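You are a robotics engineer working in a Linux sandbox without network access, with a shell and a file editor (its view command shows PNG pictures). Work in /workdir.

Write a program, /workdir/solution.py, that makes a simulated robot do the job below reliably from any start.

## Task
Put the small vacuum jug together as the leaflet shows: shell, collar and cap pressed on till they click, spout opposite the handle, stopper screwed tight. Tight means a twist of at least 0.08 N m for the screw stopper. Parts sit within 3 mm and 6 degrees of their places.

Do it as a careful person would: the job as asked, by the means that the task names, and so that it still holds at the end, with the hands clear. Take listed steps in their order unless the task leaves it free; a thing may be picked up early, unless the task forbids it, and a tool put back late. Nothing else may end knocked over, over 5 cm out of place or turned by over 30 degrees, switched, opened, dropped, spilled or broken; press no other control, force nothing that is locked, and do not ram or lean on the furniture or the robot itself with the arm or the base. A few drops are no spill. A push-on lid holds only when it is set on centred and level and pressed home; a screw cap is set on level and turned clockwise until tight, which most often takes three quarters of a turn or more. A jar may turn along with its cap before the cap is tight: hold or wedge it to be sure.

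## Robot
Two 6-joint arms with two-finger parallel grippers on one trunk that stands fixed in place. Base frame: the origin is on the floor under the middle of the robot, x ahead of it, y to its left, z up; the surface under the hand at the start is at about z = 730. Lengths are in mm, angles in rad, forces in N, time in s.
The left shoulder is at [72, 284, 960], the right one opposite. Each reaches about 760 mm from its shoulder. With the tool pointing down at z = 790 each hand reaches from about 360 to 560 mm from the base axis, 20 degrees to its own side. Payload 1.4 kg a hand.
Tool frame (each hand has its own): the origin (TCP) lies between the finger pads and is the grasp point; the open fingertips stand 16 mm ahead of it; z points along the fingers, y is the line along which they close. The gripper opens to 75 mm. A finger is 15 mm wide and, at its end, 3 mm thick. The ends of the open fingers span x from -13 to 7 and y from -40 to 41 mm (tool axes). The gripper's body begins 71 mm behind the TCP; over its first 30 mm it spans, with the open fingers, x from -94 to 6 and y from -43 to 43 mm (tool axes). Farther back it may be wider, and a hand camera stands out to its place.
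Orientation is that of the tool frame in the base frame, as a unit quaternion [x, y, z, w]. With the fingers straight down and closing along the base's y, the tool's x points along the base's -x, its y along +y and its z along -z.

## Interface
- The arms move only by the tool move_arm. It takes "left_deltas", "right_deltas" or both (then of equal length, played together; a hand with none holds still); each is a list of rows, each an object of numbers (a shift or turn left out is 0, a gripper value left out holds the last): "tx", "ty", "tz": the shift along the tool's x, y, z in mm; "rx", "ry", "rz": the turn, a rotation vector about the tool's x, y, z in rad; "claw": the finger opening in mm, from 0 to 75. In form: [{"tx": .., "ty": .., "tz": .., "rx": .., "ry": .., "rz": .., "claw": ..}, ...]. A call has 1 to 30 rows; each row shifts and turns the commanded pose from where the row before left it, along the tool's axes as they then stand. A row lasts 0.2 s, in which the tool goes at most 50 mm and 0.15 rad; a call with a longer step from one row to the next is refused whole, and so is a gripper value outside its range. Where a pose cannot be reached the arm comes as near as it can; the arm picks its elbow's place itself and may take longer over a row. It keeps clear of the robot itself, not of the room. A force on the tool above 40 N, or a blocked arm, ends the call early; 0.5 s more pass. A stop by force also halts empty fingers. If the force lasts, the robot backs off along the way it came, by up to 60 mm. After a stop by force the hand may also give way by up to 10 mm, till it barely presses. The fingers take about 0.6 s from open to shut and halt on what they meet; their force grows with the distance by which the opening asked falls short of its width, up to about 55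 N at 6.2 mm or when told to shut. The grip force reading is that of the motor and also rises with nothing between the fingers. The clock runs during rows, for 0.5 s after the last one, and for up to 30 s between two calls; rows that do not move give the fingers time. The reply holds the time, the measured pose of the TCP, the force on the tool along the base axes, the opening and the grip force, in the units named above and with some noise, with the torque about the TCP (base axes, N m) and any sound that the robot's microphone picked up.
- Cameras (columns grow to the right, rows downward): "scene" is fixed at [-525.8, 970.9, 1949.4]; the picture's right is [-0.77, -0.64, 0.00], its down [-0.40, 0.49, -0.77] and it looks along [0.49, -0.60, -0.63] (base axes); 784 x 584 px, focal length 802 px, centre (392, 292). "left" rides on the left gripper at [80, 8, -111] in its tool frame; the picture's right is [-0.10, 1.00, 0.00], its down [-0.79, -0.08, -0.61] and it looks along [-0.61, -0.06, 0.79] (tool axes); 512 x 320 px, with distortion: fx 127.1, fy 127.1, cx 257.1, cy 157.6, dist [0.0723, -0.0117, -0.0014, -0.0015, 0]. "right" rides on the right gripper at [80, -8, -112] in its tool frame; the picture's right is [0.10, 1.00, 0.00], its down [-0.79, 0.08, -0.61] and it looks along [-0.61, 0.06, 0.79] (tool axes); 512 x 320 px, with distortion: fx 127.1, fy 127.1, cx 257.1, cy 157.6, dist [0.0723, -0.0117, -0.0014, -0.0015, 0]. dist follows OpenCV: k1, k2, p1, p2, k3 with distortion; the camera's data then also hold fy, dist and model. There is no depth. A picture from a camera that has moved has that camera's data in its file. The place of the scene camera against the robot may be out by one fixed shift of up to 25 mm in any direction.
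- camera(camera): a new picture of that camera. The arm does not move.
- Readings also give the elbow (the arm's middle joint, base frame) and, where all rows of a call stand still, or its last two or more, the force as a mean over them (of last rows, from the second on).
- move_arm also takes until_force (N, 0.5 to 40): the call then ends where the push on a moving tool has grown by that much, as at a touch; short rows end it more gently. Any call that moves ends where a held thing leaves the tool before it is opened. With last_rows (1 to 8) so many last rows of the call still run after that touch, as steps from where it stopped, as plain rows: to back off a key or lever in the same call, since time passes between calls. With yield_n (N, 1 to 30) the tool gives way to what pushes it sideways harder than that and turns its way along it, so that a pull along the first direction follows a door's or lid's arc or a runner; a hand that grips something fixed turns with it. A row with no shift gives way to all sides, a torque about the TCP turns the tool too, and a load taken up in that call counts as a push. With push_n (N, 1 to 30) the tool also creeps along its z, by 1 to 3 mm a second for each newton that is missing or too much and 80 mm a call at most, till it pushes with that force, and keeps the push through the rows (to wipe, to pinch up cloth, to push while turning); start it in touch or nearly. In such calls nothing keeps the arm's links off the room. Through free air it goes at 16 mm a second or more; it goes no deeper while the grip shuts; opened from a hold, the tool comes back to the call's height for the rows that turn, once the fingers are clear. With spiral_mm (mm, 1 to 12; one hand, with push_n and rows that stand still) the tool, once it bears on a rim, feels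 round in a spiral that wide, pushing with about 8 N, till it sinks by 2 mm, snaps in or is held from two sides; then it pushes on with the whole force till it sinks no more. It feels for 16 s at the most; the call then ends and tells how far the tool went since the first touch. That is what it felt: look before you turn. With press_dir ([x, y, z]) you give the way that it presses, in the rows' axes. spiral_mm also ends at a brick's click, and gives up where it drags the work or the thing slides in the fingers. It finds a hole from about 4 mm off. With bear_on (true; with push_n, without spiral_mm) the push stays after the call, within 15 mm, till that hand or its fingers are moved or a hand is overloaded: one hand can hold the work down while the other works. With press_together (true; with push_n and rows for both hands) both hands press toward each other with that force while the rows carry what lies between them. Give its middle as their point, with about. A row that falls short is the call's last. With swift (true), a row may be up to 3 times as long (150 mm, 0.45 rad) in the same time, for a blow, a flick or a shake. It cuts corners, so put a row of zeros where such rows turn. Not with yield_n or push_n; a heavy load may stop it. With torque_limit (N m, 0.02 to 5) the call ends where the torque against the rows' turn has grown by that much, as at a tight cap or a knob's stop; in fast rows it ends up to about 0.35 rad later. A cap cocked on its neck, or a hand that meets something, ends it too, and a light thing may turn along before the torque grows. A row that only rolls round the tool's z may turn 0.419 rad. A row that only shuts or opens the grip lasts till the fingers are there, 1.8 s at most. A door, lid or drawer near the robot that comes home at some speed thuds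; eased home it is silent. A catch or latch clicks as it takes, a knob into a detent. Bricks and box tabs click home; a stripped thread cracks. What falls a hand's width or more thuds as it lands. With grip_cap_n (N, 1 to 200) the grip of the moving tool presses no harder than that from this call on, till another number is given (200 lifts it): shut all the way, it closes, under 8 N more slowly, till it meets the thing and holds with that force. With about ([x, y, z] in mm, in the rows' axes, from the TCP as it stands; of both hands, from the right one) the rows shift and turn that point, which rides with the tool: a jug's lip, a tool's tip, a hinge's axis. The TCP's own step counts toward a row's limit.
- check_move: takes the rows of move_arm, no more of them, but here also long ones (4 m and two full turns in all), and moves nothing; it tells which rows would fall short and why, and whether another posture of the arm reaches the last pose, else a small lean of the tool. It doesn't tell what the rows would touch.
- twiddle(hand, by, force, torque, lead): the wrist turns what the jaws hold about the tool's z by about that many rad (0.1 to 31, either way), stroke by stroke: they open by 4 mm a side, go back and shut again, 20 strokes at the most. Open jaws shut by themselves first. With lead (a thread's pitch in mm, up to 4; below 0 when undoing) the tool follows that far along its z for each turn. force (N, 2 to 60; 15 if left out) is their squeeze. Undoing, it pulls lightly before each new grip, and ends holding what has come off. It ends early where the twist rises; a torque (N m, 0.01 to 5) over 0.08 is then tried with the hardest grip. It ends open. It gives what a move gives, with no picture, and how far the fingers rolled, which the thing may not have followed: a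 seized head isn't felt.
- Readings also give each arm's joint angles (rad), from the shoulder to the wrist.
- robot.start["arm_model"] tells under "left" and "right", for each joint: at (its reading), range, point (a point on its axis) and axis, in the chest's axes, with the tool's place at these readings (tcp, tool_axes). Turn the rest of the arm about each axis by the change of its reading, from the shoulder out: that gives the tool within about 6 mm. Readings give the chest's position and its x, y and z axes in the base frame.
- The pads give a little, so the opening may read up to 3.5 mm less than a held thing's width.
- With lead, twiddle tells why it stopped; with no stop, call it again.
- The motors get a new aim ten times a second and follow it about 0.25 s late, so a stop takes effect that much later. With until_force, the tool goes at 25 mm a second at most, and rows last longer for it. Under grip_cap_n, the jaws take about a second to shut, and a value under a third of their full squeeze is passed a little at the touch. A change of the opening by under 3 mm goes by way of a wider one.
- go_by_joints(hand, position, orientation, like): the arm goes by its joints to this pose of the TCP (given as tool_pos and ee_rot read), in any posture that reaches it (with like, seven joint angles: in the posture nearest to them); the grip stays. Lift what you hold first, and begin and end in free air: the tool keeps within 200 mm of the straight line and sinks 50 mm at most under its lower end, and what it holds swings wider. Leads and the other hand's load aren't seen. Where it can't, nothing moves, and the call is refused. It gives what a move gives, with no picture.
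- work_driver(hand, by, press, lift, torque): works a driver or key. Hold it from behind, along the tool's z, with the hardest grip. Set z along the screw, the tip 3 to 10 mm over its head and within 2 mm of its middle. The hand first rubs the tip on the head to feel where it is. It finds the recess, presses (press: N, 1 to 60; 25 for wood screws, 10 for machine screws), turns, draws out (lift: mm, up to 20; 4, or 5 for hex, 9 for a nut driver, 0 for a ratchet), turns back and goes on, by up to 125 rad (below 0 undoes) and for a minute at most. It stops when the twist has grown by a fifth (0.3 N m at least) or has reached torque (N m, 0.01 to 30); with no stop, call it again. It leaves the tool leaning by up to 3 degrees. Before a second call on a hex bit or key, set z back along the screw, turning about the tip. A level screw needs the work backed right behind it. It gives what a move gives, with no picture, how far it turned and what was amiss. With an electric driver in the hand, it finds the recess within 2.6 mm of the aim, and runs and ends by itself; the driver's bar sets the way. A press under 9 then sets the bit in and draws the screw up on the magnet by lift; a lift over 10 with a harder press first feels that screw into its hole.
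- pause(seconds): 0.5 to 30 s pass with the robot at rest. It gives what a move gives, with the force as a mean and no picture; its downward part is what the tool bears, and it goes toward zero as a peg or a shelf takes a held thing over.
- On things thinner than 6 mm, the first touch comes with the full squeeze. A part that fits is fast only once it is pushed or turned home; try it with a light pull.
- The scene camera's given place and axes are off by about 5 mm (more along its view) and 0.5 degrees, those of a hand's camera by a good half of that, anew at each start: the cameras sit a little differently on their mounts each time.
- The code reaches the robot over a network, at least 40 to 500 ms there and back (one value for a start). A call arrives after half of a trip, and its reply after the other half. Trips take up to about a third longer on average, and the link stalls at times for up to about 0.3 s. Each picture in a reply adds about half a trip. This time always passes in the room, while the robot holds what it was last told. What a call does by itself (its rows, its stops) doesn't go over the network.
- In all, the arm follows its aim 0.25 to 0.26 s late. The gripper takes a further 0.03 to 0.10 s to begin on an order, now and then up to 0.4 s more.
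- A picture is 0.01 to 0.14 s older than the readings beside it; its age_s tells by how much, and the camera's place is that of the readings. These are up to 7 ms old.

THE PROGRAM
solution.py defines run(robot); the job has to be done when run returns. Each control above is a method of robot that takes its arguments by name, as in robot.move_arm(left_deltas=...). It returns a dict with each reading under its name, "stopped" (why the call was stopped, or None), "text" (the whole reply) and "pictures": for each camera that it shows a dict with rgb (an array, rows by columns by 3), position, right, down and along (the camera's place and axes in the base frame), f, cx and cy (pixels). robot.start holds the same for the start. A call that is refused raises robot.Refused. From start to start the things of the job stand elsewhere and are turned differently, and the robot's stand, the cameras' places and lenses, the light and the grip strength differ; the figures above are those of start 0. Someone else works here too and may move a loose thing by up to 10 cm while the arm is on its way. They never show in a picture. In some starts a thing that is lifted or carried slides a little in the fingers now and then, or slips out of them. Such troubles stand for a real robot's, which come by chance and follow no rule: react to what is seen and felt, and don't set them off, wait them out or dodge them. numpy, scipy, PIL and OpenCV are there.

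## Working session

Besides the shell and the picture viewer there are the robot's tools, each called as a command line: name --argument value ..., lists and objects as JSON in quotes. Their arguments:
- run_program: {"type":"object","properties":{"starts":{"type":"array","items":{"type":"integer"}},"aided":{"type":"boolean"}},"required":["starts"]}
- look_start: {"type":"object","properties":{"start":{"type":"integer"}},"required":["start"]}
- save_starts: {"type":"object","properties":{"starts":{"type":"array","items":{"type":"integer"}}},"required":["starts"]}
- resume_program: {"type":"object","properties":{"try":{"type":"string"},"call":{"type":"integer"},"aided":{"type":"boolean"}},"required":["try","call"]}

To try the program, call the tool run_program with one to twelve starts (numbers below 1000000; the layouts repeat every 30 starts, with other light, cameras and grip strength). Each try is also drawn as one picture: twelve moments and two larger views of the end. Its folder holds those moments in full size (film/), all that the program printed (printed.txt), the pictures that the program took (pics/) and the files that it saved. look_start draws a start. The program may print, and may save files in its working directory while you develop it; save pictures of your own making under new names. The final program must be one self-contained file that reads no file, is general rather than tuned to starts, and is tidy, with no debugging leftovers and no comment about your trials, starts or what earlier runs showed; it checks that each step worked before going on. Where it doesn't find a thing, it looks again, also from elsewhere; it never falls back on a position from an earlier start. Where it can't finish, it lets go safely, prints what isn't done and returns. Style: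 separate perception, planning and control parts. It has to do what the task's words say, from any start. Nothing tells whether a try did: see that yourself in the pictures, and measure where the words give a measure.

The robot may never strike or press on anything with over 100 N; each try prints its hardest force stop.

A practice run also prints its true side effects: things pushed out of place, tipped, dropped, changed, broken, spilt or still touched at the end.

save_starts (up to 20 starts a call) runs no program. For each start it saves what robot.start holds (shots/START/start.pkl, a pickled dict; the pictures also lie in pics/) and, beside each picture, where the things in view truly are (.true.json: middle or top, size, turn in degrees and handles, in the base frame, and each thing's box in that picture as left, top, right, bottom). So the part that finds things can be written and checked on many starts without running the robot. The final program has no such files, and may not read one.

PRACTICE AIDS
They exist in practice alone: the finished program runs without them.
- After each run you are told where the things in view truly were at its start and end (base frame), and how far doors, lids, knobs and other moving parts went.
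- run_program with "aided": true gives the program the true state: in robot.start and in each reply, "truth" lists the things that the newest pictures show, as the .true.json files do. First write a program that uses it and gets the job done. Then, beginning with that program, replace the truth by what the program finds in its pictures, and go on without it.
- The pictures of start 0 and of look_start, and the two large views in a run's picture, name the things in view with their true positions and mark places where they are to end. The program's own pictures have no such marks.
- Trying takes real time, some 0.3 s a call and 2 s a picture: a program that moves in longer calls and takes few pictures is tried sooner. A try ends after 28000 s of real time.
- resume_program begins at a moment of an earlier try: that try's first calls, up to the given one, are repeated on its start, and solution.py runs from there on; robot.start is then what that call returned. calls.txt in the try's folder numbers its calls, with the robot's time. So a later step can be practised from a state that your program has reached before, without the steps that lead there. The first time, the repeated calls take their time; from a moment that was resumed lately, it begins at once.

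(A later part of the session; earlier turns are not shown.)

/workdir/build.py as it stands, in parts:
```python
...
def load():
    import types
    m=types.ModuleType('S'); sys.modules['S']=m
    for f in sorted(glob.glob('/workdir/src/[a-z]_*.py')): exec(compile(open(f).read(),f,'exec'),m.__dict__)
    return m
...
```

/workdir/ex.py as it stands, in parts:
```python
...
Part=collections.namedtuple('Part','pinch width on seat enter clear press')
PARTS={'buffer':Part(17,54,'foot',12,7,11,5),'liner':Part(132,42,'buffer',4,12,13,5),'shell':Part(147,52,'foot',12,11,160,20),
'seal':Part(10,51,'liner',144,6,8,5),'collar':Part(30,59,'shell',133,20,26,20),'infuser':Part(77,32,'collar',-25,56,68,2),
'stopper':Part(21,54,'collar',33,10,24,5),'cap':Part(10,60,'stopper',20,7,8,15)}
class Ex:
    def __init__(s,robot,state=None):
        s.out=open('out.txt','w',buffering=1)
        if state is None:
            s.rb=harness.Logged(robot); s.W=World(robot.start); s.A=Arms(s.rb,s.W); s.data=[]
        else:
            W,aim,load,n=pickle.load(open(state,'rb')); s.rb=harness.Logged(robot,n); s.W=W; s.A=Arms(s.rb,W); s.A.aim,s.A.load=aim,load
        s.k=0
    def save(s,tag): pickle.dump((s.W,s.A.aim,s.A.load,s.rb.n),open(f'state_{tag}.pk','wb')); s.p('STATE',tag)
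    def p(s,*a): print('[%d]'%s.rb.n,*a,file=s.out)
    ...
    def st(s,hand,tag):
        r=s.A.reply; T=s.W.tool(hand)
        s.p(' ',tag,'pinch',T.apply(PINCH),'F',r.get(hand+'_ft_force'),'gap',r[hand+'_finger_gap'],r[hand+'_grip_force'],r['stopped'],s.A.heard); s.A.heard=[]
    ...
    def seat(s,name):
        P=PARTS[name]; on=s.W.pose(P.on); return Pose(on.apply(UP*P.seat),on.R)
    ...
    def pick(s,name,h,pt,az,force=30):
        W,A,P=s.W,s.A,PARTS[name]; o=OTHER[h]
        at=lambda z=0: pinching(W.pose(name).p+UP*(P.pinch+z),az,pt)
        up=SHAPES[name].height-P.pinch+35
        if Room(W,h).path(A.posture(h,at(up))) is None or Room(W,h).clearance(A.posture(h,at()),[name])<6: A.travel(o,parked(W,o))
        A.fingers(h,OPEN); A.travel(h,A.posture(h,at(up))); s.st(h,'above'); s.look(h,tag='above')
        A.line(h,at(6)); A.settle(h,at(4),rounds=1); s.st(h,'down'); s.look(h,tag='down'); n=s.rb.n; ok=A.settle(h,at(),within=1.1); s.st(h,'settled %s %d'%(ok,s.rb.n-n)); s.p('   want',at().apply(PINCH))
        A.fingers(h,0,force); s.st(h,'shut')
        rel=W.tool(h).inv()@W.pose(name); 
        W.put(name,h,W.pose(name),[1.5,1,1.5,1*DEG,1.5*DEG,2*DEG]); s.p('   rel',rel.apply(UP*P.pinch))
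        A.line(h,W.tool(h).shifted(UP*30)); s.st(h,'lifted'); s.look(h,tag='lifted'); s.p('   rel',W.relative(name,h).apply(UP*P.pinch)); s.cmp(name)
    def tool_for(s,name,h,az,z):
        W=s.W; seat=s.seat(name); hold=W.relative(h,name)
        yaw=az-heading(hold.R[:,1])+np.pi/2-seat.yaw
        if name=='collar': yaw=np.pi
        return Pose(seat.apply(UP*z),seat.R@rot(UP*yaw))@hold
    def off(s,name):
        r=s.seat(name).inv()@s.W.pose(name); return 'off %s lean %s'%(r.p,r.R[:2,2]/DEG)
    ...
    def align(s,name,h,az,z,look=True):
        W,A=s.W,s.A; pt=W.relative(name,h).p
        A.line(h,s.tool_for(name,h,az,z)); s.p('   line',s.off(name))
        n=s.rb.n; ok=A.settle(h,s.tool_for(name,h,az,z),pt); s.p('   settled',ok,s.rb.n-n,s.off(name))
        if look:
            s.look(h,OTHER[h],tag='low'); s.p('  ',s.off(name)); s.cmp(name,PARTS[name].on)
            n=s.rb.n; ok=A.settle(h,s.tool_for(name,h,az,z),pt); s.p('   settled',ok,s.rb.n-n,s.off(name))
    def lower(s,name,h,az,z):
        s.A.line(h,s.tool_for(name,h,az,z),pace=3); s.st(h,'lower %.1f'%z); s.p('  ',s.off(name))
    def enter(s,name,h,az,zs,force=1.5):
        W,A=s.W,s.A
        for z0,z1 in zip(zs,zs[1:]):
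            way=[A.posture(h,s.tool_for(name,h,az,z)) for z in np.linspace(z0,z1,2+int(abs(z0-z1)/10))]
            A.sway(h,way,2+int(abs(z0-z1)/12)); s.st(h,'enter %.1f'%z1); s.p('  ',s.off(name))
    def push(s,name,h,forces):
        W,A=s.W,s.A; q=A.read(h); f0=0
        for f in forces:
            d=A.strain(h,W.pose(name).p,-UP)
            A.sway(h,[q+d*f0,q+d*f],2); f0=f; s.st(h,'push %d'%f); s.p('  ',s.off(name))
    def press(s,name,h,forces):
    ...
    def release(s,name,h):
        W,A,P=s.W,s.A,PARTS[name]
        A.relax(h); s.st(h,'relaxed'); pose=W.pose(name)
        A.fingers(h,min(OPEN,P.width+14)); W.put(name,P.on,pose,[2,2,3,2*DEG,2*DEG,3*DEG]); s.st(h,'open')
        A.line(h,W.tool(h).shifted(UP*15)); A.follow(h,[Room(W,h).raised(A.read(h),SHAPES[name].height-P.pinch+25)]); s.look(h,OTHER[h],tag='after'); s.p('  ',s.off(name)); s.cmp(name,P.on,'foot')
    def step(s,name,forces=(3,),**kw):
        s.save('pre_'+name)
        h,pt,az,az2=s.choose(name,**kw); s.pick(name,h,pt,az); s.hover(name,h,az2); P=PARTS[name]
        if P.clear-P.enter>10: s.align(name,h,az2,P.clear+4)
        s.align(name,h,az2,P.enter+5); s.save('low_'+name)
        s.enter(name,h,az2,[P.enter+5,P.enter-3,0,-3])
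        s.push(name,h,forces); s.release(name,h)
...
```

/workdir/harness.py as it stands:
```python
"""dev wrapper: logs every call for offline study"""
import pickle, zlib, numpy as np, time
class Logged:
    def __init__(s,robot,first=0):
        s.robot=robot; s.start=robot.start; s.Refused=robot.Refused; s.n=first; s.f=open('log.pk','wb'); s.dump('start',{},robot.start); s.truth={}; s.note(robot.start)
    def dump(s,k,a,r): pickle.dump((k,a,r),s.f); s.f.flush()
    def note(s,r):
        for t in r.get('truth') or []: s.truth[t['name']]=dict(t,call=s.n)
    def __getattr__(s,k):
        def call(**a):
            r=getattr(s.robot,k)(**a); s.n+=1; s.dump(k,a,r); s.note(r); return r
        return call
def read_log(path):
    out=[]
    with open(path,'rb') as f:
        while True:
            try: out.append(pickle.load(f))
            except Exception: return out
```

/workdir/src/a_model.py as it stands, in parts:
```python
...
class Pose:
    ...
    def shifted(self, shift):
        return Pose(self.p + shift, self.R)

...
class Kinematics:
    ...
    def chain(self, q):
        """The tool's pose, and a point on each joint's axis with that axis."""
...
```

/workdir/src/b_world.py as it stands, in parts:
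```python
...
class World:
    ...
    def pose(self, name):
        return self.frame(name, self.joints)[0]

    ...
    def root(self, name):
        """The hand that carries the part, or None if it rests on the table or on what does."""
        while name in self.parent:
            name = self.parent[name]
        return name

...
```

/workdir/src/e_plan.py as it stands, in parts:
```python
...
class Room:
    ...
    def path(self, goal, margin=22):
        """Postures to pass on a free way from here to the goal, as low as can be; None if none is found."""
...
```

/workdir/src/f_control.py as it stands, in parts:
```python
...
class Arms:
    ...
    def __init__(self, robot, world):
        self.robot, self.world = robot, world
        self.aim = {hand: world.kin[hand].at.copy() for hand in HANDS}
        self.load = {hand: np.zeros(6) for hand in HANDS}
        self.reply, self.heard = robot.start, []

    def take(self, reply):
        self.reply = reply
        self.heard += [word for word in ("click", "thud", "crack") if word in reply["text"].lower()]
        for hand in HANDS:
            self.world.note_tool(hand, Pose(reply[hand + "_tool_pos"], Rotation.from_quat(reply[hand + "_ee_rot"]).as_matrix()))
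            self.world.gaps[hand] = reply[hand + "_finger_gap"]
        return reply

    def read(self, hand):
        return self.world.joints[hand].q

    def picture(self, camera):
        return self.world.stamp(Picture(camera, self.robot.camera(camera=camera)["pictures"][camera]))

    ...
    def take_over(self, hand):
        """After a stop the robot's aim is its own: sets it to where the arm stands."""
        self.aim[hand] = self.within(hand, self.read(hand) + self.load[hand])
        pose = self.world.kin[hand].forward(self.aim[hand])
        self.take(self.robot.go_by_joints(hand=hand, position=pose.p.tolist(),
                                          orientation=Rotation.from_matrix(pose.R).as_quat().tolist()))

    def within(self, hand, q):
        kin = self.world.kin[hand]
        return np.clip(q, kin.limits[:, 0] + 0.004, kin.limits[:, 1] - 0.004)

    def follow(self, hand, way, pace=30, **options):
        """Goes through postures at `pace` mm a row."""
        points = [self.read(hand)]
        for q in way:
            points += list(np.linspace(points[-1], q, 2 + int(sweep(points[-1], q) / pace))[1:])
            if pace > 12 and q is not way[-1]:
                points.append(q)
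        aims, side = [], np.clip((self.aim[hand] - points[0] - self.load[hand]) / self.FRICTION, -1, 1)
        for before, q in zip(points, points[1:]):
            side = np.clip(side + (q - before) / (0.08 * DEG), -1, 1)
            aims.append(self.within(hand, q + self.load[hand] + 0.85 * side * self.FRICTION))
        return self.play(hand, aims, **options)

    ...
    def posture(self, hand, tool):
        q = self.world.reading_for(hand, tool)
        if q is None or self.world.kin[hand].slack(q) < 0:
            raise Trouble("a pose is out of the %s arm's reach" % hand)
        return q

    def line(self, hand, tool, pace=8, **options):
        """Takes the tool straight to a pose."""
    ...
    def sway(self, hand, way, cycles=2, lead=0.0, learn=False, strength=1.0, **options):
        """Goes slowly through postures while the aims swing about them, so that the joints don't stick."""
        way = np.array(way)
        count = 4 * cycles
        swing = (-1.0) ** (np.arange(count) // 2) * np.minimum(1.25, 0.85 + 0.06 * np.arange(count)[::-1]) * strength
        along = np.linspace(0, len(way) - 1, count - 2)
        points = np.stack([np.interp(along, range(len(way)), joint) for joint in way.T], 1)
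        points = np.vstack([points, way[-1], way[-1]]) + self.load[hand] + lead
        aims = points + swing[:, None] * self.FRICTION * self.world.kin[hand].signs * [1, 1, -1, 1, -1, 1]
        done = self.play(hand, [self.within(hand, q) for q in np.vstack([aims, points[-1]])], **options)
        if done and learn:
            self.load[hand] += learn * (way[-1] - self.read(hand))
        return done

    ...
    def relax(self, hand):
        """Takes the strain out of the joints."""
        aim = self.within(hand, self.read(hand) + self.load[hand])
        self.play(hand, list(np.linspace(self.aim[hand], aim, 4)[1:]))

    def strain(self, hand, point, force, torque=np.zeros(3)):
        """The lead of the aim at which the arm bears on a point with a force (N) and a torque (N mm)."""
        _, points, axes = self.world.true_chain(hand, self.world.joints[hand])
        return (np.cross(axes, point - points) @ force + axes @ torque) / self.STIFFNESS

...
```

```bash
cd /workdir; cat geo.py devlib.py; cat runs/016_start27/out.txt | head -60; ls runs; cat shots/27/pics/000_scene.true.json | head -c 3000
```

```text
import numpy as np, cv2
from scipy.spatial.transform import Rotation as Rot
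from scipy.optimize import least_squares
class Cam:
    def __init__(s,pic):
        s.C=np.array(pic['position'],float)
        R=np.array([pic['right'],pic['down'],pic['along']],float); u,_,v=np.linalg.svd(R); s.R=u@v
        s.f=pic['f']; s.c=np.array([pic['cx'],pic['cy']]); s.dist=np.array(pic.get('dist',np.zeros(5)),float)
        s.rgb=pic['rgb']; s.img=cv2.GaussianBlur(s.rgb.astype('f4'),(0,0),0.5)
    def proj_c(s,q):
        z=np.maximum(q[...,2],1e-3); x=q[...,0]/z; y=q[...,1]/z
        k1,k2,p1,p2,_=s.dist; r2=np.minimum(x*x+y*y,5.2); g=1+k1*r2+k2*r2*r2
        return np.stack([x*g+2*p1*x*y+p2*(r2+2*x*x),y*g+p1*(r2+2*y*y)+2*p2*x*y],-1)*s.f+s.c
    def proj(s,P,C=None,R=None):
        return s.proj_c((P-(s.C if C is None else C))@(s.R if R is None else R).T)
    def sample(s,uv):
        return cv2.remap(s.img,uv[...,0].astype('f4'),uv[...,1].astype('f4'),cv2.INTER_CUBIC,borderMode=cv2.BORDER_REPLICATE)
# closed profiles counter-clockwise in (r,z); third value: 1 = crease to be used
PROF={
 'foot':[(0,0,0),(53,0,1),(54,1,0),(54,11,1),(49,12,0),(48.5,22,1),(46,23,1),(46,12,0),(31,12,0),(31,19,1),(28,19,1),(28,12,0),(0,12,0)],
 'buffer':[(20.5,0,1),(27,0,1),(27,16,1),(20.5,16,1)],
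 'seal':[(22,0,1),(25.5,0,1),(25.5,10,1),(17,10,1),(17,6,1),(22,6,0)],
 'stopper':[(0,0,0),(21,0,1),(21,8,0),(27,8,1),(27,27,1),(0,27,0)],
 'cap':[(0,0,0),(30,0,1),(30,10.5,1),(20,15,1),(0,15,0)],
 'collar':[(27,0,0),(29.5,0,1),(29.5,41,1),(22.5,41,1),(22.5,29,0),(17.5,29,1),(17.5,20,0),(27,20,0)],
 'infuser':[(0,0,0),(15.5,0,1),(15.5,54,0),(20.5,54,1),(20.5,56,1),(16,56,0),(16,80,1),(13.5,80,1),(13.5,2,0),(0,2,0)],
 'liner':[(0,0,0),(19,0,1),(19,10,0),(32,13,0),(40,22,1),(40,90,1),(21,118,1),(21,150,1),(17.5,150,1),(17.5,100,0),(0,100,0)],
 'shell':[(50.5,0,0),(53.5,0,1),(48,96,1),(28,130,0),(29.5,133,1),(26,134,0),(26,148,1),(22.5,148,1),(22.5,130,1),(45,96,0)],
}
NAMES={'jug foot':'foot','buffer ring':'buffer','sealing ring':'seal','screw stopper':'stopper','steel cap':'cap','pouring collar':'collar','tea infuser':'infuser','silvered liner':'liner','steel shell':'shell'}
def truth_pos(t):
    n=NAMES[t['name']]; p=np.array(t['centre'],float); p[2]=t['foot_top_z'][0]
    a=np.radians(t['yaw']); d=np.array([np.cos(a),np.sin(a),0])
    if n=='shell': p+=22*d
    if n=='collar': p-=8.5*d
    return p
class Solid:
    def __init__(s,prof):
        s.P=np.array(prof,float); s.H=s.P[:,1].max(); s.Rm=s.P[:,0].max()
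        g=np.zeros((int(s.H*4)+9,int(s.Rm*4)+9),'u1')
        cv2.fillPoly(g,[np.round((s.P[:,:2]*4+[0,4])*16).astype('i4')],1,shift=4)
        s.occ=cv2.erode(g,np.ones((3,3),'u1'))>0
    def hidden(s,X,c):
        d=c-X; d/=np.linalg.norm(d,axis=1)[:,None]
        t=np.r_[np.arange(1,20,1.),np.arange(20,2*s.Rm+s.H*.5,2.)]
        Q=X[:,None]+t[None,:,None]*d[:,None]
        i=np.clip(np.round(Q[...,2]*4+4).astype(int),0,s.occ.shape[0]-1); j=np.minimum(np.round(np.hypot(Q[...,0],Q[...,1])*4).astype(int),s.occ.shape[1]-1)
        return s.occ[i,j].any(1)
    def edges(s,c,step):
        X=[];T=[];I=[];O=[]; P=s.P; n=len(P); rho=np.hypot(c[0],c[1]); pc=np.arctan2(c[1],c[0])
        D=np.roll(P[:,:2],-1,0)-P[:,:2]; N=np.stack([D[:,1],-D[:,0]],1); N/=np.linalg.norm(N,axis=1)[:,None]
        for k,(r,z,e) in enumerate(P):
            if e:
                a=pc+np.linspace(0,2*np.pi,max(12,int(2*np.pi*r/step)),endpoint=False)
                X.append(np.stack([r*np.cos(a),r*np.sin(a),z+0*a],1)); T.append(np.stack([-np.sin(a),np.cos(a),0*a],1)); I.append(k+0*a)
                f=[N[j,0]*(rho*np.cos(a-pc)-r)+N[j,1]*(c[2]-z)>0 for j in (k-1,k)]
                O.append(f[0]!=f[1])
            L=np.linalg.norm(D[k])
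            if N[k,0]>0.2 and L>5:
                q=(N[k,0]*r+N[k,1]*(z-c[2]))/(N[k,0]*rho+1e-9)
                if abs(q)<1:
                    m=max(1,int(L/step)); u=(np.arange(m)+.5)/m
                    for a in (pc+np.arccos(q),pc-np.arccos(q)):
                        rr=r+u*D[k,0]
                        X.append(np.stack([rr*np.cos(a),rr*np.sin(a),z+u*D[k,1]],1)); T.append(np.tile([D[k,0]*np.cos(a)/L,D[k,0]*np.sin(a)/L,D[k,1]/L],(m,1))); I.append(100+k+0*u); O.append(u>0)
        X=np.concatenate(X);T=np.concatenate(T);I=np.concatenate(I).astype(int);O=np.concatenate(O)
        v=~s.hidden(X,c)
        return X[v],T[v],I[v],O[v]
SOL={k:Solid(v) for k,v in PROF.items()}
def draw(cam,objs,scale=3,C=None,R=None):
    im=cv2.resize(cam.rgb,None,fx=scale,fy=scale,interpolation=cv2.INTER_CUBIC)
    for n,p in objs.items():
        X,T,I,O=SOL[n].edges((cam.C if C is None else C)-p,3)
        for (u,v),o in zip((cam.proj(X+p,C,R)+.5)*scale-.5,O):
            if abs(u)<1e4 and abs(v)<1e4: cv2.circle(im,(int(round(u)),int(round(v))),1 if o else 0,(0,255,0) if o else (0,255,255),-1)
    return im
def hand_mask(h):
    # rough, open gripper
    m=np.zeros((320,512),'u1')
    pl=np.array([(220,139),(227,141),(227,218),(255,216),(255,198),(290,197),(287,134),(294,134),(318,163),(368,205),(342,235),(340,262),(316,280),(316,320),(208,320),(210,280),(184,255),(180,232),(154,205),(200,170)])
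    if h=='right': pl=np.array([(219,134),(227,134),(223,198),(258,201),(258,220),(286,220),(287,140),(296,140),(315,172),(358,206),(334,235),(330,262),(302,282),(304,320),(196,320),(196,280),(168,258),(168,235),(141,205),(195,165)])
    cv2.fillPoly(m,[pl],1); return cv2.dilate(m,np.ones((7,7),'u1'))>0
def measure(cam,uv,nrm,rng):
    t=np.arange(-rng-1,rng+1.01,.5)
    S=cam.sample(uv[:,None]+t[None,:,None]*nrm[:,None])
    G=np.linalg.norm(S[:,2:]-S[:,:-2],axis=2); t=t[1:-1]
    pk=(G[:,1:-1]>=G[:,2:])&(G[:,1:-1]>G[:,:-2])
    sc=np.where(pk,G[:,1:-1]*np.exp(-.5*(t[1:-1]/(rng*.8))**2),0); k=sc.argmax(1)+1; i=np.arange(len(k))
    a,b,c=G[i,k-1],G[i,k],G[i,k+1]
    return t[k]+.25*(a-c)/np.minimum(a-2*b+c,-1e-6), np.where(sc.max(1)>0,b,0)
def fit_cam(cam,objs,C,R,mask=None,rngs=(4,3,2,1.5,1.5),ret=False):
    for rng in rngs:
        A=[]
        for n,p in objs.items():
            D=np.linalg.norm(C-p); X,T,I,O=SOL[n].edges(C-p,max(2,1.5*D/cam.f)); X=X+p
            uv=cam.proj(X,C,R); tg=cam.proj(X+T*.1,C,R)-uv; tg/=np.linalg.norm(tg,axis=1)[:,None]+1e-9; nr=np.stack([-tg[:,1],tg[:,0]],1)
            q=(X-C)@R.T
            ok=(uv>4).all(1)&(uv[:,0]<cam.rgb.shape[1]-5)&(uv[:,1]<cam.rgb.shape[0]-5)&(q[:,2]>0)&((q[:,0]**2+q[:,1]**2)<4*q[:,2]**2)&O
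            if mask is not None: ok[ok]&=~mask[uv[ok,1].astype(int),uv[ok,0].astype(int)]
            for m,pm in objs.items():
                if m!=n and ok.any():
                    d=C-X; t=np.clip(((pm-X)[:,:2]*d[:,:2]).sum(1)/(d[:,:2]**2).sum(1),0,1); Q=X+t[:,None]*d-pm
                    ok&=~((np.hypot(Q[:,0],Q[:,1])<SOL[m].Rm+3)&(Q[:,2]<SOL[m].H+25))
            if ok.sum()<5: continue
            d,g=measure(cam,uv[ok],nr[ok],rng)
            A.append((X[ok],uv[ok]+d[:,None]*nr[ok],nr[ok],np.clip(g/25,0,1)*(g>6),np.full(ok.sum(),list(PROF).index(n)),I[ok]))
        X,U,N,W,K,I=[np.concatenate(a) for a in zip(*A)]
        def res(x): return ((cam.proj(X,C+x[:3],R@Rot.from_rotvec(-x[3:]).as_matrix())-U)*N).sum(1)*W
        o=least_squares(res,np.zeros(6),loss='cauchy',f_scale=rng/4,x_scale=[1,1,1,.005,.005,.005])
        C=C+o.x[:3]; R=R@Rot.from_rotvec(-o.x[3:]).as_matrix()
    if ret: return C,R,(X,U,N,W,K,I)
    return C,R,np.sqrt(np.median(o.fun[W>.5]**2)),int((W>.5).sum())
def init_from_boxes(cam,things):
    objs={NAMES[t['name']]:(truth_pos(t),np.array(t['box'],float)) for t in things if t['name'] in NAMES and 'box' in t and t['tilt']==0}
    H,W=cam.rgb.shape[:2]
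    pts={n:SOL[n].edges(cam.C-p,4)[0]+p for n,(p,b) in objs.items() if b[0]>1 and b[1]>1 and b[2]<W-2 and b[3]<H-2 and n!='shell'}
    def res(x):
        r=[x[:3]/10,x[3:]/.1]
        for n,X in pts.items():
            uv=cam.proj(X,cam.C+x[:3],cam.R@Rot.from_rotvec(-x[3:]).as_matrix()); r.append(np.r_[uv.min(0),uv.max(0)]-objs[n][1])
        return np.concatenate(r)
    o=least_squares(res,np.zeros(6),loss='cauchy',x_scale=[1,1,1,.005,.005,.005])
    return cam.C+o.x[:3],cam.R@Rot.from_rotvec(-o.x[3:]).as_matrix()
def class_maps(cam):
    I=cv2.GaussianBlur(cam.rgb.astype('f4'),(0,0),1.0)+4; L=np.log(I)
    a=L[...,0]-L[...,1]; b=L[...,1]-L[...,2]; v=L.mean(2)
    s=(a>0.08)&(a<0.45)&(b>0.25)&(v>3.7); 
    a0,b0,v0=[np.median(x[s]) for x in (a,b,v)]
    neutral=np.clip((a0+b0-(a+b)-.15)/.2,0,1)
    return dict(black=neutral*np.clip((v0-v)/.3,0,1),white=neutral*np.clip((v-v0+.1)/.3,0,1),red=np.clip((a-a0-.2)/.2,0,1),metal=neutral)
def coarse(cam,objs,pivot,mask):
    M=class_maps(cam); pts=[]
    for n,k,r,z,ro in [('foot','black',42,20,62),('stopper','black',18,27,36),('collar','black',24,41,40),('buffer','red',24,16,34),('seal','white',21,10,32),('cap','metal',20,14,37),('infuser','black',8,80,22),('liner','black',11,150,26)]:
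        if n not in objs: continue
        a=np.linspace(0,6.283,16,endpoint=False); u=np.stack([np.cos(a),np.sin(a),0*a],1)
        pts.append((k,objs[n]+r*u+[0,0,z],objs[n]+ro*u+[0,0,z*.7]))
    def score(rv,dt):
        Q=Rot.from_rotvec(rv).as_matrix()  # n,3,3
        s=0
        for k,A,B in pts:
            for P,w in ((A,1),(B,-.6)):
                q=(np.einsum('nji,npj->npi',Q,(P-pivot)[None]-dt[:,None])+pivot-cam.C)@cam.R.T
                uv=np.round(cam.proj_c(q)).astype(int); ok=(uv>=0).all(-1)&(uv[...,0]<512)&(uv[...,1]<320)
                u,v=np.clip(uv[...,0],0,511),np.clip(uv[...,1],0,319)
                s=s+w*(M[k][v,u]*ok*~mask[v,u]).mean(1)
        return s
    rng=np.random.default_rng(0); m=np.zeros(6); sd=np.r_[[.06]*3,[6]*3]
    for it in range(6):
        x=m+sd*rng.standard_normal((3000 if it==0 else 800,6)); s=score(x[:,:3],x[:,3:]); e=x[np.argsort(-s)[:25]]; m=e.mean(0); sd=e.std(0)*1.2
    Q=Rot.from_rotvec(m[:3]).as_matrix()
    return pivot+m[3:]+Q@(cam.C-pivot),cam.R@Q.T
class Kin:
    J=[0,1,3,4,5,6]
    def __init__(s,m,chest=(0,0,960.)):
        s.at=np.array(m['at'])[s.J]; s.pt=np.array(m['point'])[s.J]+chest; a=np.array(m['axis'])[s.J]; s.ax=a/np.linalg.norm(a,axis=1)[:,None]
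        s.tcp=np.array(m['tcp'])+chest; u,_,v=np.linalg.svd(np.array(m['tool_axes']).T); s.R0=u@v; s.lim=np.array(m['range'])[s.J]
    def fk(s,q,full=False):
        R=np.eye(3);t=np.zeros(3);P=[];A=[]
        Q=Rot.from_rotvec(s.ax*(q-s.at)[:,None]).as_matrix()
        for i in range(6):
            P.append(R@s.pt[i]+t);A.append(R@s.ax[i])
            t=t+R@(s.pt[i]-Q[i]@s.pt[i]); R=R@Q[i]
        if full: return R@s.tcp+t,R@s.R0,np.array(P),np.array(A)
        return R@s.tcp+t,R@s.R0
    def prep(s):
        s.ref=np.array([0,0,np.pi/2,np.pi/2,np.pi/2,0]); p,R,P,A=s.fk(s.ref,True)
        W=P[5]+A[5]*((P[4]-P[5])@A[5]); s.w=R.T@(W-p); s.Rref=R; s.base=P[0]
        s.sg=np.round([A[0,2],A[1,1],A[2,1],A[3,1],A[4,0],A[5,2]]); c=lambda v:complex(v[2],v[0])
        s.L=[c(P[1]-P[0]),c(P[2]-P[1]),c(P[3]-P[2]),c(W-P[3])]; s.dbg=(A,R)
        return s
    def ik(s,p,R):
        W=p+R@s.w-s.base; a1=np.arctan2(W[1],W[0])
        ph,d5,d6=Rot.from_matrix(Rot.from_euler('z',-a1).as_matrix()@R@s.Rref.T).as_euler('YXZ')
        t=complex(W[2],np.hypot(W[0],W[1]))-s.L[0]-s.L[3]*np.exp(1j*ph); a,b,d=abs(s.L[1]),abs(s.L[2]),abs(t)
        if d>=a+b or d<=abs(a-b): return None
        u=np.angle(t)-np.arccos((a*a+d*d-b*b)/(2*a*d)); e2=u-np.angle(s.L[1]); e3=np.angle((t-a*np.exp(1j*u))/s.L[2])
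        return s.ref+s.sg*np.array([a1,e2,e3-e2,ph-e3,d5,d6])
import numpy as np, pickle, cv2, json
from scipy.spatial.transform import Rotation as Rot
def sheet(ims,cols,path,scale=1.0):
    ims=[cv2.resize(i,None,fx=scale,fy=scale,interpolation=cv2.INTER_CUBIC if scale>1 else cv2.INTER_AREA) if scale!=1 else i for i in ims]
    h=max(i.shape[0] for i in ims); w=max(i.shape[1] for i in ims)
    rows=(len(ims)+cols-1)//cols
    W=np.zeros((rows*h,cols*w,3),np.uint8)
    for k,i in enumerate(ims): W[(k//cols)*h:(k//cols)*h+i.shape[0],(k%cols)*w:(k%cols)*w+i.shape[1]]=i if i.ndim==3 else i[...,None]
    cv2.imwrite(path,W[...,::-1])
def load_start(s):
    d=pickle.load(open(f'/workdir/shots/{s}/start.pkl','rb')); T={}
    for c in ['scene','left','right']:
        for t in json.load(open(f'/workdir/shots/{s}/pics/000_{c}.true.json'))['things']:
            e=T.setdefault(t['name'],dict(t,boxes={}))
            if 'box' in t: e['boxes'][c]=t['box']
    return d,T
def rect_view(pic,target,half,n=300):
    """virtual upright camera looking at target; half = half width in mm at the target"""
    C=np.array(pic['position'],float); a=np.array(target,float)-C; D=np.linalg.norm(a); a/=D
    r=np.cross(a,[0,0,1.]); r/=np.linalg.norm(r); dn=np.cross(a,r)
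    g=(np.arange(n)-(n-1)/2)*2*half/n
    P=np.array(target)+g[None,:,None]*r+g[:,None,None]*dn
    Rm=np.array([pic['right'],pic['down'],pic['along']]); q=(P-C)@Rm.T
    x=q[...,0]/q[...,2]; y=q[...,1]/q[...,2]
    if 'dist' in pic:
        k1,k2,p1,p2,k3=pic['dist']; r2=x*x+y*y; f=1+k1*r2+k2*r2*r2
        x,y=x*f+2*p1*x*y+p2*(r2+2*x*x), y*f+p1*(r2+2*y*y)+2*p2*x*y
    im=cv2.remap(pic['rgb'],(x*pic['f']+pic['cx']).astype('f4'),(y*pic['f']+pic['cy']).astype('f4'),cv2.INTER_CUBIC)
    return im,np.degrees(np.arcsin(-a[2])),D
[90] STATE pre_shell
[90] choose shell left 29.999999999999996 33.26038322263227 -45.46581248311062
[92]   above pinch [303.57 463.62 917.15] F [3.3, 1.3, 1.7] gap 75.0 0.1 None []
[93]  look left 
[95]   down pinch [308.45 464.85 885.56] F [-0.6, 0.1, 0.4] gap 75.0 0.1 None []
[96]  look left 
[98]   settled True 2 pinch [308.36 462.55 877.6 ] F [-0.6, 0.7, 0.3] gap 75.0 0.0 None []
[98]    want [308.17 462.39 877.24]
[99]   shut pinch [308.47 462.54 877.6 ] F [-0.7, -1.1, 1.0] gap 50.6 26.4 None []
[99]    rel [-1.01  0.29  9.41]
[100]   lifted pinch [304.11 459.84 900.36] F [-0.7, 0.5, -5.8] gap 50.6 26.4 None []
[101]  look left shel 0.65/0.9
[101]    rel [-1.59  0.26  9.45]
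[101]    shell est mid [301.56 458.26 827.22] z0 753.3 tilt 2.1 | true [314.0, 436.0, 826.0] [751.0, 902.0] 2 123.0 @ 101
[103]   hover pinch [ 318.61   33.51 1055.11] F [-2.7, 3.5, -5.9] gap 50.6 26.5 None []
[104]    observer [-150.99 -149.86   86.7 ]
[105]  look left shel 0.68/1.0
[106]  look right foot 0.69/0.6 line 0.45/1.0 shel 0.67/0.6
[106]    off [ -9.4    7.35 167.38] lean [ 0.91 -1.64]
[106]    shell est mid [316.39  35.32 983.14] z0 909.2 tilt 1.9 | true [301.0, 20.0, 982.0] [906.0, 1058.0] 2 44.0 @ 106
[106]    foot est mid [324.69  31.5  741.27] z0 729.8 tilt 0.3 | true [325.0, 32.0, 741.0] [730.0, 753.0] 0 15.0 @ 106
[107]    line off [ -9.62   8.22 156.3 ] lean [ 1.29 -2.02]
[112]    settled False 5 off [  1.56  -1.82 166.31] lean [-0.26  0.21]
[113]  look left shel 0.64/1.0
[114]  look right foot 0.76/0.6 line 0.49/1.0 shel 0.81/0.7
[114]    off [  1.82  -1.63 166.45] lean [-0.28  0.3 ]
[114]    shell est mid [327.38  31.4  982.22] z0 908.2 tilt 0.4 | true [312.0, 16.0, 981.0] [906.0, 1056.0] 1 45.0 @ 114
[114]    foot est mid [324.71  31.5  741.27] z0 729.8 tilt 0.3 | true [325.0, 32.0, 741.0] [730.0, 753.0] 0 15.0 @ 114
[116]    settled True 2 off [  0.47  -0.42 163.73] lean [-0.01 -0.06]
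[118]    line off [ 4.38 -6.98 23.58] lean [-0.67  0.95]
[123]    settled False 5 off [ 6.73 -9.46 22.89] lean [-1.06  1.36]
[124]  look left foot 0.87/0.2 shel 0.67/1.0
[125]  look right foot 0.58/0.4 shel 0.68/0.9
[125]    off [  6.83 -10.16  23.51] lean [-1.05  1.54]
[125]    shell est mid [332.67  25.47 839.23] z0 765.3 tilt 1.8 | true [317.0, 10.0, 839.0] [762.0, 915.0] 2 45.0 @ 125
[125]    foot est mid [324.72  31.5  741.27] z0 729.8 tilt 0.3 | true [325.0, 31.0, 741.0] [730.0, 753.0] 0 15.0 @ 125
[130]    settled False 5 off [ 2.74 -5.07 21.14] lean [-0.55  0.92]
[130] STATE low_shell
[131]   enter 8.0 pinch [331.37  25.99 908.68] F [-2.4, 1.9, 12.9] gap 50.6 26.7 None []
[131]    off [  7.06 -12.75  20.6 ] lean [-1.16  2.14]
[132]   enter 0.0 pinch [337.04  20.88 908.48] F [-2.6, 2.1, 14.9] gap 50.6 26.4 None []
[132]    off [ 14.   -24.51  20.79] lean [-2.31  4.19]
[133]   enter -3.0 pinch [340.56  17.3  908.77] F [-0.8, 1.8, 14.6] gap 50.6 26.2 None []
[133]    off [ 18.03 -31.67  21.38] lean [-2.97  5.26]
[134]   push 3 pinch [341.74  16.57 908.97] F [-2.5, 2.0, 11.0] gap 50.6 26.8 None []
[134]    off [ 19.29 -33.72  21.69] lean [-3.1   5.66]
[135]   push 8 pinch [340.93  17.07 907.55] F [-1.0, 1.4, 15.7] gap 50.6 26.5 None []
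[135]    off [ 18.68 -32.46  20.23] lean [-3.11  5.44]
[136]   push 12 pinch [341.13  17.36 904.21] F [0.5, 1.8, 19.4] gap 50.6 26.3 None []
[136]    off [ 18.32 -30.4   16.69] lean [-2.85  4.72]
[137]   push 16 pinch [338.21  20.83 900.58] F [-0.6, 0.9, 20.8] gap 50.6 26.3 None []
[137]    off [ 15.73 -24.56  12.89] lean [-2.55  4.07]
[138]   push 20 pinch [337.65  21.65 899.93] F [1.6, 0.3, 25.8] gap 50.6 26.1 None []
[138]    off [ 14.91 -22.48  12.15] lean [-2.35  3.62]
[139]   relaxed pinch [341.87  16.72 908.84] F [-2.4, 1.8, 12.8] gap 50.6 26.1 None []
[140]   open pinch [344.36  16.89 906.67] F [-0.1, 1.1, 10.7] gap 65.8 0.2 None []
[143]  look left foot 0.46/0.6 line 0.00/0.6 seal 0.09/0.2 shel 0.48/0.7
[144]  look right foot 0.41/0.3 line 0.00/0.3 shel 0.00/0.7
[144]    off [ 18.44 -28.11  21.14] lean [-5.26  7.95]
[144]    shell est mid [341.11  17.67 835.86] z0 762.9 tilt 9.5 | true [311.0, 13.0, 839.0] [759.0, 919.0] 5 38.0 @ 144
003_start4
004_start25
005_start25
005_start55
005_start85
006_start25
006_start55
006_start85
007_start25
008_start25
009_start27
010_start27
011_start27
011_start3
012_start27
012_start3
013_start27
014_start21
014_start27
014_start9
015_start27
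016_start27
{"time_s": 0.0, "things": [{"name": "jug foot", "centre": [325.0, 32.0, 741.0], "size": [108.0, 108.0, 23.0], "yaw": 15.0, "tilt": 0, "foot_top_z": [730.0, 753.0], "box": [347, 317, 429, 364]}, {"name": "buffer ring", "centre": [335.0, 171.0, 738.0], "size": [54.0, 54.0, 16.0], "yaw": -8.0, "tilt": 0, "foot_top_z": [730.0, 746.0], "box": [337, 293, 373, 316]}, {"name": "silvered liner", "centre": [391.0, 277.0, 805.0], "size": [80.0, 80.0, 150.0], "yaw": -17.0, "tilt": 0, "foot_top_z": [730.0, 880.0], "box": [337, 191, 386, 285]}, {"name": "sealing ring", "centre": [335.0, -180.0, 735.0], "size": [51.0, 51.0, 10.0], "yaw": 74.0, "tilt": 0, "foot_top_z": [730.0, 740.0], "box": [455, 401, 503, 434]}, {"name": "tea infuser", "centre": [536.0, -153.0, 770.0], "size": [41.0, 41.0, 80.0], "yaw": 15.0, "tilt": 0, "foot_top_z": [730.0, 810.0], "box": [593, 308, 629, 378]}, {"name": "steel shell", "centre": [321.0, 440.0, 804.0], "size": [151.0, 107.0, 148.0], "yaw": 123.0, "tilt": 0, "foot_top_z": [730.0, 878.0], "box": [316, 209, 324, 250]}, {"name": "pouring collar", "centre": [485.0, 31.0, 750.0], "size": [76.0, 59.0, 41.0], "yaw": -70.0, "tilt": 0, "foot_top_z": [730.0, 771.0], "box": [464, 290, 514, 332]}, {"name": "screw stopper", "centre": [470.0, 147.0, 743.0], "size": [54.0, 54.0, 27.0], "yaw": 59.0, "tilt": 0, "foot_top_z": [730.0, 757.0], "box": [424, 278, 459, 305]}, {"name": "steel cap", "centre": [248.0, -330.0, 737.0], "size": [60.0, 60.0, 15.0], "yaw": 24.0, "tilt": 0, "foot_top_z": [730.0, 745.0], "box": [462, 497, 522, 556]}]}
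```

View /workdir/start0/pics/000_scene.png

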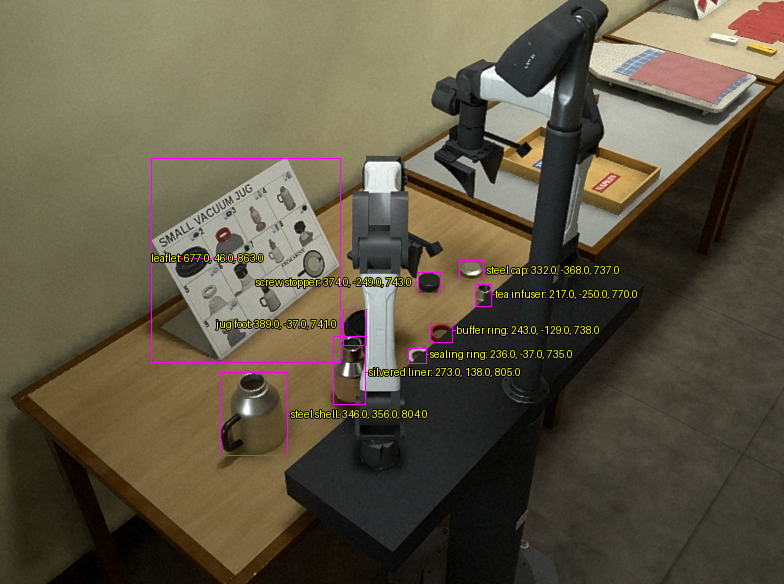

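```bash
cd /workdir; cat > t6.py <<'E'
from harness import read_log
import glob,collections,re
seen=collections.Counter()
for f in sorted(glob.glob('runs/01[1-6]*/log.pk')):
    for k,a,r in read_log(f)[1:]:
        for l in r['text'].split('\n'):
            key=re.sub(r'[-\d.]+','#',l)[:150]
            if not re.match(r'(left|right)_|chest|time',key): seen[k,key]+=1
        last=r
for k,v in seen.items(): print(v,k)
print(list(last.keys()))
E
python t6.py; ls runs/016_start27 | head -30; cat runs/014_start21/out.txt | grep -n shell | head
```

```text
811 ('move_arm', "left joints allow a turn about the tool's z of: [#, #]")
197 ('camera', 'taken')
109 ('move_arm', "right joints allow a turn about the tool's z of: [#, #]")
1 ('move_arm', 'stopped in row # (left hand): the held thing left the tool; the commanded pose is now the measured one')
5 ('move_arm', 'stops so far: #')
3 ('move_arm', 'stopped in row # (left hand): the arm was blocked; the commanded pose is now the measured one')
3 ('go_by_joints', 'stops so far: #')
62 ('move_arm', 'stops so far: #, the hardest at # N')
2 ('move_arm', 'stopped in row # (left hand): the force on the tool passed its limit at # N (the readings are from after the stop); the commanded pose is now the meas')
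2 ('go_by_joints', 'stops so far: #, the hardest at # N')
1 ('move_arm', "left hand out of reach, approached as far as the arm can: row # (row #: the arm would meet the robot's body; short by # mm and # rad)")
1 ('move_arm', 'heard: snap')
['stopped', 'text', 'taken', 'truth', 'pictures']
calls.txt
film
film.png
log.pk
o_093_left_above.png
o_096_left_down.png
o_101_left_lifted.png
o_105_left_hover.png
o_106_right_hover.png
o_113_left_low.png
o_114_right_low.png
o_124_left_low.png
o_125_right_low.png
o_143_left_after.png
o_144_right_after.png
o_149_left_above.png
o_152_left_down.png
o_160_left_lifted.png
o_164_left_hover.png
o_165_right_hover.png
o_172_left_low.png
o_173_right_low.png
o_188_left_after.png
o_189_right_after.png
o_192_left_above.png
o_195_left_down.png
o_200_left_lifted.png
o_203_left_hover.png
o_204_right_hover.png
o_209_left_low.png
13:[18]    shell est mid [466.21 544.97 804.13] z0 730.1 tilt 0.0 | true [481.0, 558.0, 804.0] [730.0, 878.0] 0 -135.0 @ 18
28:[49] shell (0.0, np.float64(0.8443443443443442)) [-160.52   29.84  122.52]
29:[51] shell (0.0, np.float64(0.8403280270139896)) [ -56.59 -136.68  173.28]
30:[54] shell (0.0, np.float64(0.7597428686219365)) [-73.28  10.11 238.87]
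31:[56] shell (0.0, np.float64(0.7177966101694915)) [-126.     69.56  133.48]
32:[59] shell (0.0, np.float64(0.9865410497981155)) [  17.57 -218.23   70.74]
33:[62] shell (0.0, np.float64(0.823918799646955)) [-141.5    73.26  106.66]
```

```bash
cd /workdir; python - <<'E'
import re
s=open('src/f_control.py').read()
s=s.replace('''        self.load = {hand: np.zeros(6) for hand in HANDS}
''','''        self.load = {hand: np.zeros(6) for hand in HANDS}
        self.weight = {hand: 0.0 for hand in HANDS}
''')
s=s.replace('''        self.heard += [word for word in ("click", "thud", "crack") if word in reply["text"].lower()]
''','''        self.heard += [line[6:].strip() for line in reply["text"].splitlines() if line.startswith("heard:")]
''')
s=s.replace('''    def picture(self, camera):''','''    def holding(self, hand, q):
        """The aim that holds the arm, with what it carries, at a posture."""
        tool, points, axes = self.world.kin[hand].chain(q)
        return q + self.load[hand] + np.cross(axes, tool.p - points)[:, 2] * self.weight[hand] / self.STIFFNESS

    def picture(self, camera):''')
s=s.replace("self.within(hand, self.read(hand) + self.load[hand])","self.within(hand, self.holding(hand, self.read(hand)))")
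s=s.replace("np.clip((self.aim[hand] - points[0] - self.load[hand]) / self.FRICTION, -1, 1)","np.clip((self.aim[hand] - self.holding(hand, points[0])) / self.FRICTION, -1, 1)")
s=s.replace("q + self.load[hand] + 0.85 * side","self.holding(hand, q) + 0.85 * side")
s=s.replace("        way = np.array(way)\n","        goal, way = way[-1], np.array([self.holding(hand, q) for q in way]) + lead\n")
s=s.replace("np.vstack([points, way[-1], way[-1]]) + self.load[hand] + lead","np.vstack([points, way[-1], way[-1]])")
s=s.replace("self.load[hand] += learn * (way[-1] - self.read(hand))","self.load[hand] = np.clip(self.load[hand] + learn * (goal - self.read(hand)), -2.5 * DEG, 2.5 * DEG)")
open('src/f_control.py','w').write(s)
s=open('ex.py').read()
s=s.replace("'shell':Part(147,52,'foot',12,11,160,20)","'shell':Part(147,52,'foot',12,25,160,20)")
s=s.replace("class Ex:","WEIGHT=dict(shell=2.0,liner=1.5,collar=.3,stopper=.3,infuser=.2,cap=.2,buffer=.15,seal=.1,foot=.6)\nclass Ex:")
s=s.replace("        A.line(h,W.tool(h).shifted(UP*30))","        A.weight[h]=WEIGHT[name]; A.line(h,W.tool(h).shifted(UP*30))")
s=s.replace("A.relax(h); s.st(h,'relaxed')","A.weight[h]=0; A.relax(h); s.st(h,'relaxed')")
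s=s.replace("        A.line(h,s.tool_for(name,h,az,z)); s.p('   line',s.off(name))","        s.glide(name,h,az,z); s.p('   line',s.off(name), 'load',A.load[h]/DEG)")
s=s.replace("    def lower(s","""    def height(s,name): return (s.seat(name).inv()@s.W.pose(name)).p[2]
    def glide(s,name,h,az,z):
        z0=s.height(name); way=[s.A.posture(h,s.tool_for(name,h,az,z)) for z in np.linspace(z0,z,2+int(abs(z0-z)/10))]
        s.A.sway(h,[s.A.read(h)]+way[1:],2+int(abs(z0-z)/20))
    def descend(s,name,h,az,step=7):
        W,A=s.W,s.A; stuck=0
        while stuck<4:
            z=s.height(name); to=max(z-step,-3); s.glide(name,h,az,to); s.st(h,'descend %.1f'%to); s.p('  ',s.off(name))
            if s.height(name)<1.5 or to<-2 and z-s.height(name)<1: break
            if z-s.height(name)<.35*(z-to):
                stuck+=1; z=s.height(name); r=1+stuck
                way=[A.posture(h,s.tool_for(name,h,az,z-1).shifted(r*np.array([np.cos(a),np.sin(a),0]))) for a in np.linspace(0,2*np.pi,9)]+[A.posture(h,s.tool_for(name,h,az,z-1))]
                A.sway(h,way,7,lead=A.strain(h,W.pose(name).p,-UP*1.5)); s.st(h,'wiggle'); s.p('  ',s.off(name))
    def lower(s""")
s=s.replace("s.enter(name,h,az2,[P.enter+5,P.enter-3,0,-3])","s.descend(name,h,az2)")
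s=s.replace("A.sway(h,[q+d*f0,q+d*f],2); f0=f; s.st(h,'push %d'%f); s.p('  ',s.off(name))","A.sway(h,[q+d*f0,q+d*f],2); f0=f; hd=list(A.heard); s.st(h,'push %d'%f); s.p('  ',s.off(name))\n            if hd: break")
s=s.replace("self.load","self.load")
s=s.replace("s.A.aim,s.A.load=aim,load","s.A.aim,s.A.load=aim,load; s.A.weight={h:sum(WEIGHT[n] for n in W.parent if W.root(n)==h) for h in HANDS}")
open('ex.py','w').write(s)
E
cat > solution.py <<'E'
import sys; sys.path.insert(0,'/workdir')
from ex import *
def run(robot):
    e=Ex(robot,'/workdir/runs/013_start27/state_pre_shell.pk')
    e.step('shell',(3,6,9,12,16,20)); e.step('seal',(3,)); e.step('collar',(3,6,9,12,16,20)); e.save('end')
E
python -c "import ex"
```

```text
(no output)
```

resume_program --try "013_start27" --call 90 --aided true

```text
start 27: the program ran to its end; ended at 616 s after 146 calls; force stops 0; side effects: none; picture: runs/017_start27/film.png
truly, at the start (base frame, mm): jug foot middle [325.0, 32.0, 741.0], turned 15.0 degrees; buffer ring middle [335.0, 171.0, 738.0], turned -8.0 degrees; silvered liner middle [391.0, 277.0, 805.0], turned -17.0 degrees; sealing ring middle [335.0, -180.0, 735.0], turned 74.0 degrees; tea infuser middle [536.0, -153.0, 770.0], turned 15.0 degrees; steel shell middle [321.0, 440.0, 804.0], turned 123.0 degrees; pouring collar middle [485.0, 31.0, 750.0], turned -70.0 degrees; screw stopper middle [470.0, 147.0, 743.0], turned 59.0 degrees; steel cap middle [248.0, -330.0, 737.0], turned 24.0 degrees
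truly, at the end (base frame, mm): jug foot middle [323.0, 32.0, 741.0], turned 15.0 degrees; silvered liner middle [322.0, 32.0, 821.0], turned -60.0 degrees; sealing ring middle [452.0, -18.0, 735.0], turned 52.0 degrees; tea infuser middle [536.0, -153.0, 770.0], turned 15.0 degrees; steel shell middle [307.0, 17.0, 817.0], turned 44.0 degrees; pouring collar middle [467.0, 89.0, 750.0], turned 158.0 degrees; screw stopper middle [470.0, 147.0, 743.0], turned 59.0 degrees; steel cap middle [248.0, -330.0, 737.0], turned 24.0 degrees; leaflet middle [714.0, 15.0, 863.0], turned -98.0 degrees
```

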